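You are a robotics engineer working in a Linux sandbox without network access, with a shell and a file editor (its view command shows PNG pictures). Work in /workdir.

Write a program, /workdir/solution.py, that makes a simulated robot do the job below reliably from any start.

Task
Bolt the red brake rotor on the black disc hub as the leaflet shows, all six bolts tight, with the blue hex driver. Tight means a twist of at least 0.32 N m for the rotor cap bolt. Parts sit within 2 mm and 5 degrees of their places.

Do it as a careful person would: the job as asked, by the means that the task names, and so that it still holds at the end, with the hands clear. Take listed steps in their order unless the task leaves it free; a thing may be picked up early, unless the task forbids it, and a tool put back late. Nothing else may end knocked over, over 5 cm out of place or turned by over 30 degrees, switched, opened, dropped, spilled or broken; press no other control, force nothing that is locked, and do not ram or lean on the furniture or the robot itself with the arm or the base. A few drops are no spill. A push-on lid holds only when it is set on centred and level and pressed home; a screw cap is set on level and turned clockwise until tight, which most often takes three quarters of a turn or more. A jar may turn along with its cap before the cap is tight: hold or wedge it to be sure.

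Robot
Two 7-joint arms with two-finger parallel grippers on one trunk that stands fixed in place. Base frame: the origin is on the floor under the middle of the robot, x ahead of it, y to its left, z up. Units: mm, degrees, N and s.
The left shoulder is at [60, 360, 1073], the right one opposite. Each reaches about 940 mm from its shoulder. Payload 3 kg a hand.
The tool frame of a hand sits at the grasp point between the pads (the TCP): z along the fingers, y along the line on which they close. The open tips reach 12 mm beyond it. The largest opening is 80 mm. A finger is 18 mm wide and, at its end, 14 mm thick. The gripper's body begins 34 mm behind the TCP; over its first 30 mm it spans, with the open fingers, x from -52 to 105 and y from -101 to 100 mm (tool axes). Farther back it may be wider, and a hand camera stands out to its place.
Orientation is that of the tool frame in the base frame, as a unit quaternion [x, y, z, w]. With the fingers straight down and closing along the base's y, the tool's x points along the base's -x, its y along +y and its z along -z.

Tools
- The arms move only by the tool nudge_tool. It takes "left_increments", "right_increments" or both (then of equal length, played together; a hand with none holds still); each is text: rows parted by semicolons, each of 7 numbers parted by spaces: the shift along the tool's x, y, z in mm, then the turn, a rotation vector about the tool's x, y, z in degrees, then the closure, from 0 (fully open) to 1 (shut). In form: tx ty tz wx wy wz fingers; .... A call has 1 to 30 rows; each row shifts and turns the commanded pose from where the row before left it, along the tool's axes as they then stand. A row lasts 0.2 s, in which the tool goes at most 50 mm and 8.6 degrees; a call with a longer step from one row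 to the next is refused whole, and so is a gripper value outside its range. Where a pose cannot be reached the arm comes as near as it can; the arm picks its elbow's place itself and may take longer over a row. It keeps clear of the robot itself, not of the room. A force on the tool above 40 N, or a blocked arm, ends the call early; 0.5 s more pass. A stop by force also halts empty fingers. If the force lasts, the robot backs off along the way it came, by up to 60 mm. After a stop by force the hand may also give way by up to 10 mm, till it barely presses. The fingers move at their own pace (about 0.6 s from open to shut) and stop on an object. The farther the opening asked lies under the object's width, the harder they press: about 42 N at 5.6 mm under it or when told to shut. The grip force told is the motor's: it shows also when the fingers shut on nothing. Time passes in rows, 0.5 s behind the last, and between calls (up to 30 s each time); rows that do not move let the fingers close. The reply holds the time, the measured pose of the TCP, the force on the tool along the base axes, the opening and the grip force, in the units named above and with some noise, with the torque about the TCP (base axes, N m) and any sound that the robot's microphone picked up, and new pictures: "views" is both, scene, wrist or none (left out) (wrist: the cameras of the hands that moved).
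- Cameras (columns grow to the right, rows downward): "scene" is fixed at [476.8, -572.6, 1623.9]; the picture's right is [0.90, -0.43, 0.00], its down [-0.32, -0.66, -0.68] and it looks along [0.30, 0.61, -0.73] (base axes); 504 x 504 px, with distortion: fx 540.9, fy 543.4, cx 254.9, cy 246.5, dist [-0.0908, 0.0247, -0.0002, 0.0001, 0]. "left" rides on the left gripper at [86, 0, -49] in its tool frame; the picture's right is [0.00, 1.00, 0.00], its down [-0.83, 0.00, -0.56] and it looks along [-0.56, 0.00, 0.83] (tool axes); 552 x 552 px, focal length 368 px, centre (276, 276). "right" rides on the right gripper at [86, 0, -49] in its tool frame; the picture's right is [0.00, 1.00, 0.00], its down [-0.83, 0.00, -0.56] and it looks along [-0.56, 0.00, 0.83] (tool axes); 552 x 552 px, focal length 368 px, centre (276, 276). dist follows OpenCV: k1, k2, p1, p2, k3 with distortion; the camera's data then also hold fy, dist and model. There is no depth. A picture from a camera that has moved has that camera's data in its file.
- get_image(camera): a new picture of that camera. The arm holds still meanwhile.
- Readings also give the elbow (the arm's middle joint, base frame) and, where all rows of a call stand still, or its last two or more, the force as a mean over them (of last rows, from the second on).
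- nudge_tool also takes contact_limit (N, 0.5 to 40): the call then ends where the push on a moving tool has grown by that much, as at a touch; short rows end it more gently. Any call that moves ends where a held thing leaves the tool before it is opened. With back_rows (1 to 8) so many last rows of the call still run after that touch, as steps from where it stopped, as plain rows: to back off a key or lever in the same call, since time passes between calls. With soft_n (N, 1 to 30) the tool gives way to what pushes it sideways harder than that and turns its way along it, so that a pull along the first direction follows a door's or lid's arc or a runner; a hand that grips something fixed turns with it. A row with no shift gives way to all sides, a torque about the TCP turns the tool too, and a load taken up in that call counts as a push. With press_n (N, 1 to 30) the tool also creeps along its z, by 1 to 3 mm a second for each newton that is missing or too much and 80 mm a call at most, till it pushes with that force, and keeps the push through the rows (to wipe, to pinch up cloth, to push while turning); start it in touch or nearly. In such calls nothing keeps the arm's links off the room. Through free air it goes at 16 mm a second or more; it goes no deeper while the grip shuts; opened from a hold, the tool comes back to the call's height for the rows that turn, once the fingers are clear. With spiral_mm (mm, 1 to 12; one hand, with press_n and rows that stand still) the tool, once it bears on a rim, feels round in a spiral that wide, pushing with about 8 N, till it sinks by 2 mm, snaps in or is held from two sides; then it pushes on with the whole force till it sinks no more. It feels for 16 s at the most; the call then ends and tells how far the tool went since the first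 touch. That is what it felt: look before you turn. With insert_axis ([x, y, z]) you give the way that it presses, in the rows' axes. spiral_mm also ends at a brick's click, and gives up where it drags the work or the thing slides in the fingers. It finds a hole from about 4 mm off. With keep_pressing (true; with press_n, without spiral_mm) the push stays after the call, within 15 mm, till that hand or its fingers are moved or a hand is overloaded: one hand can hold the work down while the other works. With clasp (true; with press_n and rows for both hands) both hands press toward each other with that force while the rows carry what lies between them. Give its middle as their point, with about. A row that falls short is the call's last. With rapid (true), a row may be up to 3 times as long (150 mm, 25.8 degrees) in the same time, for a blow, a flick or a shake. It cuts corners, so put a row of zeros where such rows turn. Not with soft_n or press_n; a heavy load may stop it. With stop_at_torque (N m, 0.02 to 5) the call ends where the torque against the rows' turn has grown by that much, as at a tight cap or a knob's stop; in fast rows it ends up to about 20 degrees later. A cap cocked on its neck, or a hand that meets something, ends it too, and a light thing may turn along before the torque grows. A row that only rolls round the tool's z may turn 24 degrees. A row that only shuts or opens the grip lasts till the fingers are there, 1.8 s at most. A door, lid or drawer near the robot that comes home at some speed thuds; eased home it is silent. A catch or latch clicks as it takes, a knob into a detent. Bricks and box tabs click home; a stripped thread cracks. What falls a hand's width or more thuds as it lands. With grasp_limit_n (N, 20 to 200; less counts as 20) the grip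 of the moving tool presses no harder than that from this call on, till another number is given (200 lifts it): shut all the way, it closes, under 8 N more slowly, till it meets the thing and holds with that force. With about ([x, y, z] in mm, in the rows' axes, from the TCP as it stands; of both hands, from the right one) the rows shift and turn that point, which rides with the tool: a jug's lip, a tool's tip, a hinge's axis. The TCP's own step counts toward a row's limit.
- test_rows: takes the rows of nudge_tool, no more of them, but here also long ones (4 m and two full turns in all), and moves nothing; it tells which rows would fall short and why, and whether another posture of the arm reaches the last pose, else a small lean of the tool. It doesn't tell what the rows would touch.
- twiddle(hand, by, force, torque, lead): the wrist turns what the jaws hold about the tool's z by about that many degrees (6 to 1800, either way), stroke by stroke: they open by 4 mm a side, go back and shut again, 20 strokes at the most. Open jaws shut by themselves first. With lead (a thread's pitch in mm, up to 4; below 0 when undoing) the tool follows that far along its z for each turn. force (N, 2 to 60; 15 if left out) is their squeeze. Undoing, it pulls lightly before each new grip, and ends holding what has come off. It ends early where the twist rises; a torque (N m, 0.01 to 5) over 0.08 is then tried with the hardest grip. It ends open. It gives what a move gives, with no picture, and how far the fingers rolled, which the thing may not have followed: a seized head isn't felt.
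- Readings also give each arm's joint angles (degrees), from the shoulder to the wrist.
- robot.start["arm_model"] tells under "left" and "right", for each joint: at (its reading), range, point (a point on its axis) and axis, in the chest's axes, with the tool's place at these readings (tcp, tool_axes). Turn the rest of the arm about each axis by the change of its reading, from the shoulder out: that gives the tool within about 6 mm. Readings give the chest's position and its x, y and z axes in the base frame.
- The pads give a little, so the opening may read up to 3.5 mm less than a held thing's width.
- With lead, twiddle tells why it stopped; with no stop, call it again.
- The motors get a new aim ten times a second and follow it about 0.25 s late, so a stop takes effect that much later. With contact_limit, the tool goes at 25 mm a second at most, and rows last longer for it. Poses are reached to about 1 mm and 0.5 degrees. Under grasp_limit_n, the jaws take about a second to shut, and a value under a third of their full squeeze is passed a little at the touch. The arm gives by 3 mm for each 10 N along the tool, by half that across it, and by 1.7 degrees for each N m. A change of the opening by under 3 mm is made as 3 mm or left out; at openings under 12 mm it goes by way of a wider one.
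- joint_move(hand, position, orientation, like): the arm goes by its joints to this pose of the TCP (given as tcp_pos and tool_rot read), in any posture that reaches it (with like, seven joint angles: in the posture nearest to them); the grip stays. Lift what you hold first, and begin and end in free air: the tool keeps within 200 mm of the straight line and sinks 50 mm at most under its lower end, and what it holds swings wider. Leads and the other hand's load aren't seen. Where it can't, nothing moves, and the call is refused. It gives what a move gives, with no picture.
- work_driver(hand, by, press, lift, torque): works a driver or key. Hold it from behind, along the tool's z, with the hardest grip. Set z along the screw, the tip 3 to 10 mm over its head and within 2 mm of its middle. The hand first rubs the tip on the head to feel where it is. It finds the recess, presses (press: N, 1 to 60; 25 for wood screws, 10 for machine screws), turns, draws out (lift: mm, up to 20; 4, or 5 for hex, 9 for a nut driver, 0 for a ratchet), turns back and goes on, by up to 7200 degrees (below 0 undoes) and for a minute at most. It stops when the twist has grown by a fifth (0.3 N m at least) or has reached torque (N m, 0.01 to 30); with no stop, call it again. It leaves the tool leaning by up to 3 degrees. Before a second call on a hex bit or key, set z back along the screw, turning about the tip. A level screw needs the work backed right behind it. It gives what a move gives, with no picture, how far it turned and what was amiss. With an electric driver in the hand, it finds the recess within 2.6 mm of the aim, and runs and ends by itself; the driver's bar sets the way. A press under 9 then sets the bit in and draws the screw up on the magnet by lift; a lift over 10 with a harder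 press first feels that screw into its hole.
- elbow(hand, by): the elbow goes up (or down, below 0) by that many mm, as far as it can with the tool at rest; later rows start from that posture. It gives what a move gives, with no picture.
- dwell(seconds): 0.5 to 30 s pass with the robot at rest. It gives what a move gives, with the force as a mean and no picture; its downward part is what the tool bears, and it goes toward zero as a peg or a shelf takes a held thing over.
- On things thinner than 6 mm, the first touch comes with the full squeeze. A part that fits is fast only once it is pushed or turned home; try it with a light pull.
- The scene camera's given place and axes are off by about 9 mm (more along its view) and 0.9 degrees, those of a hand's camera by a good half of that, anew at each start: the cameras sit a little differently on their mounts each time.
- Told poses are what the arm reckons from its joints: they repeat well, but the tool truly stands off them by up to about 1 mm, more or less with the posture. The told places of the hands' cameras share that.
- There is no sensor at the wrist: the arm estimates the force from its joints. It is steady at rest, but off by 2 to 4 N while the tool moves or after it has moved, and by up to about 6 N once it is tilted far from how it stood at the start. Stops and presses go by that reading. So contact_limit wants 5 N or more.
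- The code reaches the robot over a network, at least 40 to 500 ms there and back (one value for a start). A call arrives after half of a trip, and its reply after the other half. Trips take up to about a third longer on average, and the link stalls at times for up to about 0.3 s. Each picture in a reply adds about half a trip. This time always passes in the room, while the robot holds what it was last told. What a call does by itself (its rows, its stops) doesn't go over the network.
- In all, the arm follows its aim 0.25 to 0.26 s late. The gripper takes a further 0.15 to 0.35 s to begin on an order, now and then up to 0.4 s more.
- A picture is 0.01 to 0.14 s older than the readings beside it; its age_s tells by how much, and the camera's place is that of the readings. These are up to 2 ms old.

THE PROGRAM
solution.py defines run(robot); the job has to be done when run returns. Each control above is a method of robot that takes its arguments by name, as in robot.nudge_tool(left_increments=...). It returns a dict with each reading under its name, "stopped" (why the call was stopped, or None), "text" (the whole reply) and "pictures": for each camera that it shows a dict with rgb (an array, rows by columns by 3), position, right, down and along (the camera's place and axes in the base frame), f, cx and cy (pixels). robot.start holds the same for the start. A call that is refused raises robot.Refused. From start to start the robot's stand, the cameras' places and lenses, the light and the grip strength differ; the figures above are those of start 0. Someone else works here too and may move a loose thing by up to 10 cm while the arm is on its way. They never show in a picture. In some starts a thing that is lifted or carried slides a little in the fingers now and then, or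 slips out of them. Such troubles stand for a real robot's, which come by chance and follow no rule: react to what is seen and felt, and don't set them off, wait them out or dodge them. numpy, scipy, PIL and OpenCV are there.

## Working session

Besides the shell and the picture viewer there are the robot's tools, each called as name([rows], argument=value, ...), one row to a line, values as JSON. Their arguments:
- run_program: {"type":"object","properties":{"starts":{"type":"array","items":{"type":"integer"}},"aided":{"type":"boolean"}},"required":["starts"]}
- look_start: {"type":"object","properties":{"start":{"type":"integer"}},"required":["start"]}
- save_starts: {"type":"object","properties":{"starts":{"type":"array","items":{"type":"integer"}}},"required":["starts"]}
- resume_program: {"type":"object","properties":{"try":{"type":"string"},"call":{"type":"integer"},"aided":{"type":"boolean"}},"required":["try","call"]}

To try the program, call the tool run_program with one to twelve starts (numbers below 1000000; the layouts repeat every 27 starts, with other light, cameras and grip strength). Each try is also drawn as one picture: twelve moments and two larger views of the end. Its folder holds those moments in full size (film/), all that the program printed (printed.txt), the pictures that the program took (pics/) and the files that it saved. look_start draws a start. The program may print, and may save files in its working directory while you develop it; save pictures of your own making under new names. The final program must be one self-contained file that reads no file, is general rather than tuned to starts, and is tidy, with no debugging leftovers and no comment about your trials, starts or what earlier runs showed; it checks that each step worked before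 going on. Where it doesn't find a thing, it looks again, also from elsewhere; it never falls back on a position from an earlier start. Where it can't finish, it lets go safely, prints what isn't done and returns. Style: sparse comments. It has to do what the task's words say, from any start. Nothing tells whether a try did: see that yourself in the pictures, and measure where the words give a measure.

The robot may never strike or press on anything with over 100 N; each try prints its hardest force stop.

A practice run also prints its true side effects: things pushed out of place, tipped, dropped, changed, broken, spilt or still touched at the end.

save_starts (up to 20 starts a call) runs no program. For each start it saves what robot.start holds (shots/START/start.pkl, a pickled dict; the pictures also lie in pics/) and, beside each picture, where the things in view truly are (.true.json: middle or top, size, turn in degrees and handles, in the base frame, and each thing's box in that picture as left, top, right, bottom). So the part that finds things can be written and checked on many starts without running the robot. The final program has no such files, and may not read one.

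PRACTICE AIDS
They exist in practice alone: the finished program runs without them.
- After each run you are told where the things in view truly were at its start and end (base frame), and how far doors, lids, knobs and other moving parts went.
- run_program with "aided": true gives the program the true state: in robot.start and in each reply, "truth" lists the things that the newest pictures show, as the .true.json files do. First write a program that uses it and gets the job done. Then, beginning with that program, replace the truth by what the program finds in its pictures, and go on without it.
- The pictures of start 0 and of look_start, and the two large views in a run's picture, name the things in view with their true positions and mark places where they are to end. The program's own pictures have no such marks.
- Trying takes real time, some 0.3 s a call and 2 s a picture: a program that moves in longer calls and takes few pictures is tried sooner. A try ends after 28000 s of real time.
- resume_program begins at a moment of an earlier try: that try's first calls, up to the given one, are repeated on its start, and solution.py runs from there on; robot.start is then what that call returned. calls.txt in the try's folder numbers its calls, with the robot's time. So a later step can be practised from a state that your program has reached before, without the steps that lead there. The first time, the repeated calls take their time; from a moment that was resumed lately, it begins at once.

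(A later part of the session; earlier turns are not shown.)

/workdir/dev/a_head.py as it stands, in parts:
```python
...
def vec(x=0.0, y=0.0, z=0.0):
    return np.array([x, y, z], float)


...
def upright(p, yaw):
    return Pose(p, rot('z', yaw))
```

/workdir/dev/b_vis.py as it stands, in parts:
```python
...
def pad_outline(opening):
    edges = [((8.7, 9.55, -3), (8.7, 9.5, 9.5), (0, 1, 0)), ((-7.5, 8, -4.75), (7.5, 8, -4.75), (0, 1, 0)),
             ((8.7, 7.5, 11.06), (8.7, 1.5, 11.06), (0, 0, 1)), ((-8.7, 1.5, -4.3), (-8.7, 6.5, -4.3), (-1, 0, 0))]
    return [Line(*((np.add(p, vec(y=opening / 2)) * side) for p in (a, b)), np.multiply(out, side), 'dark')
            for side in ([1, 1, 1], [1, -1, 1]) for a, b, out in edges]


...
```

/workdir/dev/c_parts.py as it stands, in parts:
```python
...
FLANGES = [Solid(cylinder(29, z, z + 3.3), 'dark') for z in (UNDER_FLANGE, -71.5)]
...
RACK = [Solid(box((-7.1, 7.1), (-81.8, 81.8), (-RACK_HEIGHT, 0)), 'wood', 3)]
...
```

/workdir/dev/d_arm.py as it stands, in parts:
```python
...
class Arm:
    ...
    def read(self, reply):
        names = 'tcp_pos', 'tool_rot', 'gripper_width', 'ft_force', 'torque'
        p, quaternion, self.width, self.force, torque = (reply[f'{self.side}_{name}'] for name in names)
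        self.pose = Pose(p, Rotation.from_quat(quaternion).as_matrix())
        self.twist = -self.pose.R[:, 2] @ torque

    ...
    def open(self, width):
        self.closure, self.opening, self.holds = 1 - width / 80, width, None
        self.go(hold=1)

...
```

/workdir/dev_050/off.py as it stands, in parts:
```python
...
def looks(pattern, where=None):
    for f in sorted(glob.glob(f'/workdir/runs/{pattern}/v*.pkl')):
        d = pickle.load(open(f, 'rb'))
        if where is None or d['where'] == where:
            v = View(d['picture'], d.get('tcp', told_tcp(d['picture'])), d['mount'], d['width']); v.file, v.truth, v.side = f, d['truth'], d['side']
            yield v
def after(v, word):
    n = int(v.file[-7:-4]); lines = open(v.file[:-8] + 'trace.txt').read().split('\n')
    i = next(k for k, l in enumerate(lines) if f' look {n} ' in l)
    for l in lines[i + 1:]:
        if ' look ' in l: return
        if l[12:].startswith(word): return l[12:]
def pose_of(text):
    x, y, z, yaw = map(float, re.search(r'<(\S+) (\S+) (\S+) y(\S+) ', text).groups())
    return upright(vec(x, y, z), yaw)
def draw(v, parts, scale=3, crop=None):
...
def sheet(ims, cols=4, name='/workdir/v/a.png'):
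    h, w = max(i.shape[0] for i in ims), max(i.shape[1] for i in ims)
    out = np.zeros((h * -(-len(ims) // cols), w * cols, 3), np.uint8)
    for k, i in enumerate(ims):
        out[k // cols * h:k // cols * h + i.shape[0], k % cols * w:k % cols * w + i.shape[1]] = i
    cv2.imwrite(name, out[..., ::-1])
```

```bash
cd /workdir; awk '$1>=40 && $1<=58' runs/053_start187/trace.txt | cut -c1-200; echo; awk '$1>=110 && $1<=120' runs/053_start187/trace.txt | cut -c1-200;  awk '$1>=160 && $1<=166' runs/053_start187/trace.txt | cut -c1-200 | grep -v " go "; echo; awk '$1>=42 && $1<=66' runs/053_start193/trace.txt | cut -c1-200
```

```text
  40   69.0     r go 1 <814.50 -48.90 1017.60 y-126.56 t10.13> e [ 0.17  0.17 -0.04] f [-0.10 -1.20 2.60] tw 0.17 w 80.00 g 0.00  
  41   71.8     r go 11 <792.60 -48.60 931.50 y-157.00 t40.23> e [-0.25  0.06  0.48] f [2.60 -0.30 0.90] tw 0.19 w 80.00 g 0.10  
  42   71.8     look 16 e [-0.25  0.06  0.48] [ 0.08 -0.2  -0.07]
  42   71.8 seen hub <836.13 -30.03 930.38 y-30.02 t0.00> 0.55 moved [0.7  0.54 0.31] tried 0
  43   75.9     r go 16 <819.50 -37.20 896.90 y-157.00 t40.23> e [-0.67 -0.39  0.04] f [4.50 -0.80 0.80] tw 0.14 w 80.00 g 0.30  
  44   76.9     r go 2 <819.60 -37.10 896.90 y-157.00 t40.23> e [-0.57 -0.29  0.04] f [4.60 -0.60 0.90] tw 0.14 w 80.00 g 0.00  
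  45   78.1     r go 3 <819.60 -37.10 897.00 y-156.68 t39.81> e [-0.57 -0.29  0.14] f [4.70 -0.40 1.20] tw 0.05 w 80.00 g 0.00  
  46   79.3     r go 3 <819.60 -37.10 896.90 y-156.77 t39.80> e [-0.57 -0.29  0.04] f [4.70 -0.40 1.20] tw 0.05 w 80.00 g 0.20  
  47   80.7     r go 1 <820.40 -37.50 896.20 y-157.33 t39.78> e [ 0.51 -0.55 -0.68] f [4.80 1.10 0.80] tw 0.14 w 38.20 g 0.00  
  48   85.6     r go 18 <824.10 -35.40 925.00 y-157.03 t39.81> e [1.17 0.24 0.14] f [3.70 -2.20 -19.60] tw 0.23 w 42.80 g 19.10  
  48   85.6 borne 20.40 42.80
  49   91.4     r go 22 <716.70 -26.60 925.90 y-157.33 t39.78> e [ 0.46 -0.2   1.35] f [2.80 -2.20 -17.00] tw 0.11 w 42.80 g 19.20  
  50   93.2     r go 6 <716.70 3.30 925.30 y-157.33 t39.78> e [ 0.46 -0.3   0.75] f [2.90 -1.80 -17.30] tw 0.22 w 42.60 g 18.80  
  51   98.4     r go 23 <695.40 -4.10 907.80 y-156.92 t40.13> e [1.25 1.68 2.94] f [0.40 2.20 -12.20] tw 0.36 w 42.00 g 16.80  
  52  100.6     r go 5 <688.80 -2.70 902.10 y-155.97 t40.68> e [0. 0. 0.] f [-3.10 -1.20 -5.70] tw 0.28 w 35.60 g 0.80 stopped in row 5 (right hand): the held thing left the tool; the commanded pose i
  53  102.0     r go 4 <688.20 -3.40 900.40 y-156.63 t40.49> e [-2.27  3.95  4.54] f [-8.00 4.40 1.30] tw 0.34 w 36.40 g 4.30  
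  54  103.2     r go 3 <689.10 -3.80 900.50 y-156.78 t40.28> e [-1.37  3.55  4.64] f [-10.00 5.70 4.20] tw 0.37 w 36.80 g 5.10  
  55  104.4     r go 3 <688.00 -3.80 899.00 y-157.03 t40.24> e [-2.47  3.55  3.14] f [-12.70 9.90 8.00] tw 0.35 w 37.20 g 6.80  
  56  105.6     r go 3 <690.80 -7.80 896.90 y-157.16 t40.47> e [ 0.33 -0.45  1.04] f [-10.60 6.90 7.50] tw 0.15 w 37.20 g 7.00  
  57  107.5     r go 1 <688.20 -1.00 900.10 y-155.96 t41.18> e [0. 0. 0.] f [-0.10 6.10 3.60] tw -0.11 w 54.40 g 31.30 stopped in row 1 (right hand): the force on the tool passed its limit at 40 N (th
  57  107.5 ##### TROUBLE the right hand was stopped in row 1 (right hand): the force on the tool passed its limit at 40 N (the readings are from after the stop); the commanded pose is now the measure
  57  107.5 ===== trouble
  58  107.5         NOW red brake rotor [811.00 142.00 838.00] -71.00 0 [837.00 839.00]
  58  107.5         NOW black disc hub [699.00 4.00 877.00] -93.00 0 [809.00 945.00]
  58  107.5         NOW blue hex driver [850.00 -220.00 871.00] -90.00 0 [809.00 933.00]

 110  190.4     l go 1 <687.90 22.60 1019.40 y120.75 t8.07> e [-0.04  0.2   0.05] f [2.20 1.90 0.30] tw 0.02 w 28.00 g 0.00  
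 111  190.4 grip <-52.07 48.56 2.00 y-133.00 t0.00> -8.13 -8.13
 112  194.8     l go 18 <768.70 199.10 870.80 y-143.38 t0.16> e [ 0.2  -0.06  0.48] f [-0.40 -0.10 0.70] tw -0.05 w 28.00 g 0.00  
 113  194.8     look 38 e [ 0.2  -0.06  0.48] [-0.07 -0.17  0.02]
 113  194.8 seen rotor <811.05 141.79 837.85 y-10.43 t0.12> 0.83 moved [ 0.14 -0.18 -0.45] tried 0
 114  197.3     l go 8 <768.80 199.50 839.60 y-143.38 t0.16> e [ 0.17  0.53 -0.4 ] f [1.70 0.10 0.90] tw 0.15 w 28.00 g 0.00  
 115  198.5     l go 1 <769.00 199.30 840.10 y-143.53 t0.11> e [0.37 0.33 0.1 ] f [0.30 -2.20 1.20] tw -0.02 w 17.20 g 31.90  
 116  199.3     l go 1 <769.00 199.30 840.00 y-143.64 t0.11> e [ 0.37  0.33 -0.  ] f [0.30 -2.30 1.20] tw -0.03 w 17.20 g 32.20  
 117  200.9     l go 5 <768.50 197.10 859.50 y-143.89 t0.32> e [-0.15 -1.83 -0.5 ] f [1.40 -6.60 -4.00] tw -0.47 w 17.00 g 31.90  
 118  204.3     l go 15 <681.70 73.10 963.70 y-165.64 t0.16> e [0. 0. 0.] f [0.90 2.10 0.70] tw -0.10 w 0.00 g 25.00 stopped in row 15 (left hand): the held thing left the tool; the commanded pose is 
 118  204.3 ##### TROUBLE the rotor is not in the fingers
 118  204.3 ===== trouble
 119  204.3         NOW red brake rotor [841.00 68.00 828.00] -86.00 13 [802.00 855.00]
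 119  204.3         NOW black disc hub [698.00 4.00 877.00] -93.00 0 [809.00 945.00]
 119  204.3         NOW blue hex driver [850.00 -220.00 871.00] -90.00 0 [809.00 933.00]
 120  204.3         NOW red brake rotor [841.00 68.00 828.00] -86.00 13 [802.00 855.00]
 120  204.3         NOW black disc hub [698.00 4.00 877.00] -93.00 0 [809.00 945.00]
 120  204.3         NOW blue hex driver [850.00 -220.00 871.00] -90.00 0 [809.00 933.00]
 162  274.1     look 55 e [ 1.12 -0.37 -0.24] [ 0.18 -0.06  0.13]
 164  277.6     look 56 e [-0.11  0.12  0.26] [-0.23 -0.29  0.01]
 164  277.6 hub <698.22 4.07 929.78 y-32.39 t0.00> 0.96 0.65
 165  279.1 grip None None -inf
 165  279.1 ##### TROUBLE there is no room for the hand at the rotor
 165  279.1 ===== trouble
 166  279.1         NOW red brake rotor [841.00 69.00 828.00] -87.00 13 [804.00 852.00]
 166  279.1         NOW black disc hub [698.00 4.00 877.00] -93.00 0 [809.00 945.00]
 166  279.1         NOW blue hex driver [850.00 -220.00 871.00] -90.00 0 [809.00 933.00]

  42   72.8     look 16 e [ 0.54 -0.24 -0.15] [0.04 0.   0.05]
  42   72.8 seen hub <836.26 -29.58 929.38 y-30.00 t0.00> 0.51 moved [ 1.44  0.55 -0.42] tried 0
  43   77.2     r go 16 <820.20 -37.10 895.30 y-156.96 t39.99> e [-0.11 -0.72 -0.56] f [0.80 0.20 1.30] tw -0.01 w 80.00 g 0.00  
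  44   78.2     r go 2 <820.20 -37.10 895.40 y-156.82 t39.98> e [-0.11 -0.72 -0.46] f [0.60 0.40 1.20] tw 0.01 w 80.00 g 0.00  
  45   79.5     r go 3 <820.20 -37.20 895.40 y-156.96 t39.99> e [-0.11 -0.82 -0.46] f [0.50 0.20 1.30] tw 0.00 w 80.00 g 0.10  
  46   80.7     r go 3 <820.20 -37.20 895.40 y-156.96 t39.99> e [-0.11 -0.82 -0.46] f [0.70 0.30 1.30] tw 0.00 w 80.00 g 0.10  
  47   82.2     r go 1 <820.90 -36.50 896.30 y-156.96 t39.99> e [0.65 0.29 0.67] f [1.00 0.00 0.60] tw 0.00 w 38.50 g 0.00  
  48   86.5     r go 18 <823.90 -34.30 917.40 y-157.20 t39.66> e [ 0.83  0.9  -6.46] f [2.50 0.40 -18.60] tw -0.28 w 38.20 g 1.30  
  48   86.5 borne 19.20 38.20
  49   91.5     r go 22 <717.30 -24.00 919.30 y-157.37 t39.91> e [ 1.67  1.95 -4.98] f [2.80 -0.30 -17.50] tw -0.36 w 37.80 g 0.40  
  50   93.8     r go 6 <715.60 6.70 926.60 y-157.45 t40.75> e [0. 0. 0.] f [-3.70 -2.50 -9.50] tw -0.17 w 34.60 g 0.20 stopped in row 6 (right hand): the force on the tool changed by as much as was as
  51   94.7     r go 1 <715.50 3.90 925.90 y-157.11 t40.16> e [-0.13 -0.15  1.62] f [-4.00 -2.00 -6.90] tw -0.21 w 37.90 g 0.00  
  52  100.2     r go 24 <695.30 -4.80 901.90 y-156.21 t39.72> e [ 1.75  0.56 -1.96] f [-0.50 0.10 -12.40] tw -0.04 w 38.80 g 1.80  
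  53  102.0     r go 5 <691.20 -7.50 895.30 y-156.64 t39.69> e [ 1.33 -0.58  0.44] f [2.00 0.60 -0.30] tw -0.06 w 38.20 g 0.10  
  54  103.2     r go 3 <690.40 -7.00 895.10 y-156.64 t39.69> e [ 0.53 -0.08  0.24] f [1.90 0.40 -0.60] tw -0.12 w 38.20 g 0.10  
  55  104.5     r go 3 <690.40 -7.10 895.00 y-157.01 t40.01> e [ 0.53 -0.18  0.14] f [1.90 0.80 -0.80] tw -0.12 w 38.20 g 0.00  
  56  106.1     r go 1 <690.00 -7.50 894.80 y-157.01 t40.01> e [-0.14 -0.49 -0.13] f [1.80 1.10 -0.70] tw -0.23 w 80.00 g 0.10  
  57  109.2     r go 12 <663.40 -19.30 930.40 y-157.01 t40.01> e [ 0.14 -1.04  1.07] f [2.30 1.20 -1.40] tw -0.26 w 80.00 g 0.00  
  57  109.2 ===== move_hub
  58  112.4     r go 13 <399.50 -401.30 1149.60 y180.00 t0.32> e [-0.5 -1.3 -0.4] f [-0.10 -1.30 0.40] tw 0.01 w 80.00 g 0.00  
  59  115.9     l go 14 <683.30 -1.80 1019.80 y-179.31 t7.80> e [-0.3  -1.34  0.51] f [-1.10 -0.80 -3.90] tw -0.09 w 68.00 g 0.00  
  60  115.9     look 17 e [-0.3  -1.34  0.51] [-0.    0.22 -0.15]
  60  115.9         TRUE black disc hub [711.00 8.00 877.00] -134.00 0 [809.00 945.00]
  61  119.5     l go 10 <693.70 17.80 1019.30 y120.74 t7.86> e [-0.73 -1.15  0.01] f [-0.80 -1.70 -2.20] tw -0.01 w 68.00 g 0.20  
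  62  119.5     look 18 e [-0.73 -1.15  0.01] [ 0.19  0.06 -0.15]
  62  119.5 hub <708.67 1.53 926.88 y-8.91 t0.00> 0.06 0.15
  63  122.2     l go 8 <584.90 42.10 1154.50 y160.66 t0.11> e [-0.4   0.36 -0.05] f [-0.60 -1.10 -1.80] tw 0.09 w 68.00 g 0.10  
  64  122.2     look 19 e [-0.4   0.36 -0.05] [-0.05 -0.07 -0.14]
  65  124.2     l go 6 <685.50 8.90 1018.30 y-178.38 t8.15> e [-0.11 -0.35 -0.34] f [-1.30 -2.30 -1.50] tw -0.10 w 68.00 g 0.10  
  66  124.2     look 20 e [-0.11 -0.35 -0.34] [-0.05 -0.16 -0.01]
```

```bash
cd /workdir; cat > /tmp/t.py <<'E'
exec(open('/workdir/dev/off.py').read())
ims = []
for f in ('053_start186', '053_start188'):
    v = next(looks(f, 'carry_hub'))
    hub = pose_of(after(v, 'seen hub'))
    ims.append(draw(v, [(FLANGES, hub)], 1))
vs = list(looks('053_start187'))
ims += [draw(vs[k], [], 1) for k in (40, 41)]
sheet(ims, 2)
E
python3 /tmp/t.py; grep -E "^ *[0-9]+ +[0-9.]+ (rotor|hunted)" runs/053_start187/trace.txt
```

```text
  16   24.2 hunted <811.23 141.12 837.27 y-9.24 t0.81>
  16   24.2 rotor <809.77 140.41 838.22 y-9.86 t0.00>
  75  132.3 hunted <810.92 142.07 837.25 y-8.00 t0.11>
  75  132.3 rotor <810.91 141.97 838.31 y-10.44 t0.02>
 136  228.4 hunted <840.47 68.88 827.22 y-26.88 t13.61>
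 136  228.4 rotor <840.67 68.56 827.78 y-25.23 t13.15>
```

View /workdir/v/a.png

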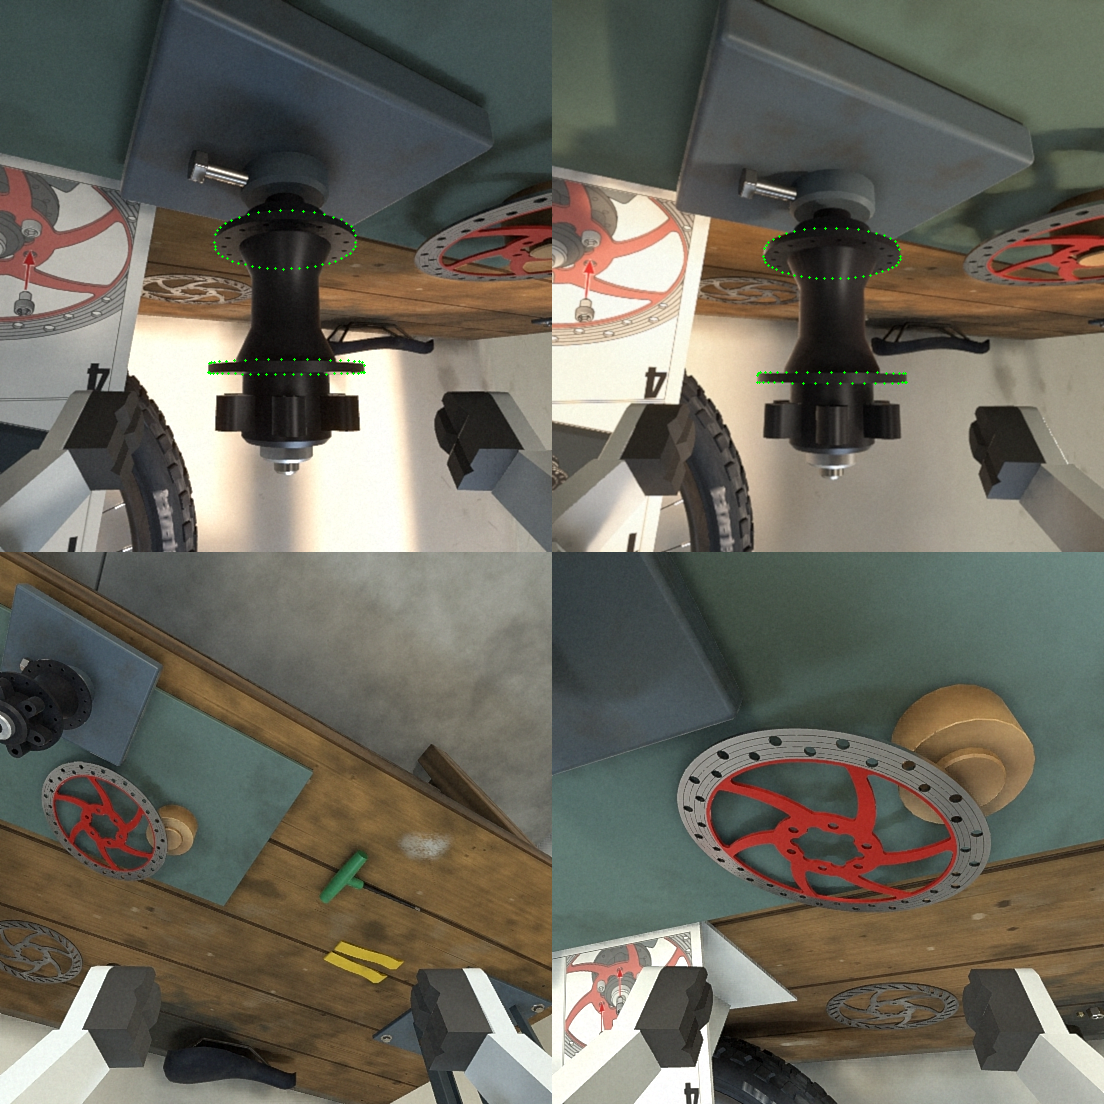

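```bash
cd /workdir; for f in runs/04[1-9]*/trace.txt runs/05*/trace.txt; do awk -v f=${f:5:12} '/ place /{p=1; s=$4" "$5} p&&/borne/{b=$4" w"$5} p&&/ go /{ if (match($0,/f \[[^]]*\]/)) {split(substr($0,RSTART+3,RLENGTH-4),a," "); m=sqrt(a[1]^2+a[2]^2); if (m>mx) mx=m} } p&&/TROUBLE/{t="TROUBLE "$6" "$7" "$8" "$9} p&&b&&/(TRUE|NOW) black/{print f, s, b, "maxF", int(mx), t, $(NF-6), $(NF-5), $(NF-3); p=0; b=""; mx=0; t=""}' $f; done | awk '{print}' | cut -c1-120 | awk '{w=substr($5,2)+0; if (w<41 || w>44.5 || $7>7 || $NF<-96 || $NF>-84 || /TROUBLE/) print; n++} END{print n " carries"}'
```

```text
041_start129 [656.12 50.63 20.20 w38.00 maxF 4  [659.00 52.00 -89.00
041_start143 [695.06 38.36 17.80 w38.10 maxF 4  [698.00 41.00 -90.00
042_start151 [656.24 49.95 20.60 w38.10 maxF 4  [660.00 51.00 -90.00
042_start153 [695.4 38.32 12.70 w38.20 maxF 3  [698.00 39.00 -90.00
042_start155 [706.36 -1.09 19.20 w38.40 maxF 1  [708.00 1.00 -90.00
042_start156 [655.81 50.13 19.10 w38.20 maxF 3  [658.00 54.00 -90.00
042_start158 [703.35 0.91 21.10 w37.20 maxF 4  [709.00 5.00 -86.00
042_start159 [656.09 49.57 20.50 w38.10 maxF 3  [659.00 51.00 -90.00
045_start150 [706.23 0.06 22.70 w38.70 maxF 4  [710.00 3.00 -92.00
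046_start160 [706.36 0.35 19.20 w38.00 maxF 4  [713.00 5.00 -90.00
046_start161 [656.24 49.58 20.20 w38.30 maxF 2  [660.00 51.00 -90.00
046_start162 [653.11 97.5 20.40 w38.50 maxF 4  [655.00 97.00 -90.00
046_start164 [695.9 38.43 19.10 w38.00 maxF 3  [698.00 39.00 -90.00
046_start166 [706.03 -0.42 19.10 w38.40 maxF 4  [710.00 2.00 -89.00
046_start167 [655.68 49.66 20.10 w38.10 maxF 4 TROUBLE hub is not where [659.00 51.00 -89.00
046_start168 [653.2 97.04 18.60 w38.50 maxF 3 TROUBLE hub is not where [654.00 100.00 -89.00
046_start170 [697.01 38. 18.40 w38.50 maxF 3  [699.00 39.00 -91.00
047_start160 [706.22 0.38 18.90 w38.20 maxF 4  [710.00 2.00 -89.00
050_start172 [706.12 0.07 19.90 w40.70 maxF 15 TROUBLE fingers do not come [722.00 -9.00 -82.00
050_start172 [706.83 0.43 18.50 w38.50 maxF 3  [709.00 3.00 -82.00
050_start173 [656.16 49.64 19.50 w38.50 maxF 2  [660.00 52.00 -90.00
051_start175 [693.11 40.44 19.00 w38.00 maxF 2  [695.00 43.00 -90.00
051_start177 [706.48 -0.39 21.60 w38.20 maxF 3  [708.00 1.00 -91.00
051_start178 [655.96 50.3 19.30 w38.30 maxF 4  [659.00 50.00 -90.00
051_start180 [695.87 38.23 20.40 w38.30 maxF 3  [699.00 39.00 -90.00
051_start182 [706.11 -0.04 18.70 w38.20 maxF 3  [708.00 4.00 -90.00
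051_start183 [656.67 50.13 18.60 w38.20 maxF 4  [659.00 51.00 -90.00
051_start185 [706.47 -1.2 21.50 w38.30 maxF 3  [709.00 2.00 -90.00
052_start186 [655.93 50.19 20.30 w37.70 maxF 2  [659.00 52.00 -90.00
052_start187 [706.18 -0.49 19.60 w37.80 maxF 4  [708.00 2.00 -91.00
052_start188 [655.55 50.46 19.20 w38.80 maxF 3  [662.00 53.00 -91.00
052_start189 [652.78 97.58 19.10 w38.40 maxF 5  [655.00 101.00 -90.00
052_start191 [696.11 38.09 22.10 w38.10 maxF 4  [699.00 39.00 -90.00
052_start193 [705.86 0.1 20.00 w38.20 maxF 2  [713.00 6.00 -89.00
052_start194 [657.1 49.76 21.20 w38.60 maxF 3  [659.00 50.00 -90.00
052_start195 [653.07 96.95 20.30 w37.50 maxF 3  [656.00 99.00 -90.00
052_start197 [696.45 37.82 21.30 w37.90 maxF 2  [698.00 40.00 -90.00
053_start186 [655.78 49.93 20.20 w38.20 maxF 3 TROUBLE hub is not where [658.00 50.00 -90.00
053_start187 [706.43 -0.57 20.40 w42.80 maxF 16 TROUBLE right hand was stopped [699.00 4.00 -93.00
053_start188 [655.74 50.31 20.80 w38.40 maxF 3  [660.00 52.00 -90.00
053_start189 [652.87 97.33 18.90 w38.40 maxF 4  [656.00 100.00 -91.00
053_start191 [696.05 38.4 21.90 w38.00 maxF 4  [699.00 39.00 -90.00
053_start193 [705.83 -0.13 19.20 w38.20 maxF 4  [711.00 8.00 -134.00
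053_start194 [657.04 49.97 20.50 w38.40 maxF 3  [659.00 53.00 -90.00
053_start195 [653.31 97. 19.60 w37.80 maxF 1  [655.00 99.00 -89.00
053_start197 [696.47 37.9 20.70 w38.20 maxF 2  [699.00 40.00 -90.00
46 carries
```

```bash
cd /workdir; grep -E "^ *[0-9]+ +[0-9.]+ (rack|rotor|hub|driver|felt|flat|depth|handle) " runs/053_start194/trace.txt | head -24 | cut -c1-130; cat > /tmp/t.py <<'E'
exec(open('/workdir/dev/off.py').read())
vs = [v for v in looks('053_start194') if v.side == 'right'][1:4]
m = [v for v in looks('053_start194') if v.side == 'right'][5].mount
ims = []
for v in vs[:2]:
    v.mount = m; v.cache['free'] = v.cache['all']
    rack = upright(vec(690, -150, 827), 0)
    ims.append(draw(v, [(pad_outline(v.opening), v.tool), (RACK, rack)], 2)[200:1104])
sheet(ims, 1)
E
python3 /tmp/t.py
```

```text
  16   24.8 rotor <760.79 189.30 838.48 y-10.12 t0.00>
  25   44.4 rack <690.82 -149.95 828.46 y-0.27 t0.00>
  33   59.0 handle <800.72 -170.25 923.88 y-90.19 t0.00> 0.96
  33   59.0 driver <800.72 -170.25 923.88 y-90.19 t0.00>
  39   66.8 hub <786.04 19.97 930.95 y-30.12 t0.00> 0.98 0.60
  39   66.8 hub <786.04 19.97 930.95 y-30.12 t0.00>
  61  115.9 hub <659.36 52.93 930.08 y-29.99 t0.00> 0.85 0.64
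  87  150.6 rotor <760.55 189.76 838.49 y-10.23 t0.18>
  96  168.3 rack <691.40 -149.76 826.48 y-0.31 t0.00>
 104  180.8 handle <800.70 -170.49 923.50 y89.79 t0.00> 0.96
 104  180.8 driver <800.70 -170.49 923.50 y89.79 t0.00>
 110  188.9 hub <659.62 53.84 930.48 y-30.03 t0.00> 0.96 0.57
 110  188.9 hub <659.62 53.84 930.48 y-30.03 t0.00>
 115  199.1 hub <659.69 52.59 930.14 y-30.02 t0.00> 0.96 0.65
 149  255.9 rotor <659.61 53.57 933.27 y-30.53 t0.00>
 155  272.8 felt [0.3  0.01 1.02]
 181  309.5 rotor <659.58 53.53 933.21 y29.44 t0.00>
 189  329.1 rack <691.44 -149.64 826.48 y-0.29 t0.00>
 197  341.4 handle <800.63 -170.28 923.96 y-90.12 t0.00> 0.94
 197  341.4 driver <800.63 -170.28 923.96 y-90.12 t0.00>
 227  406.3 flat [-0.18  6.83  0.29]
 255  469.2 felt [ 0.26 -0.37  1.12]
 281  505.1 rotor <659.66 53.38 933.15 y29.33 t0.00>
 297  538.5 rack <691.49 -149.99 826.48 y-0.28 t0.00>
```

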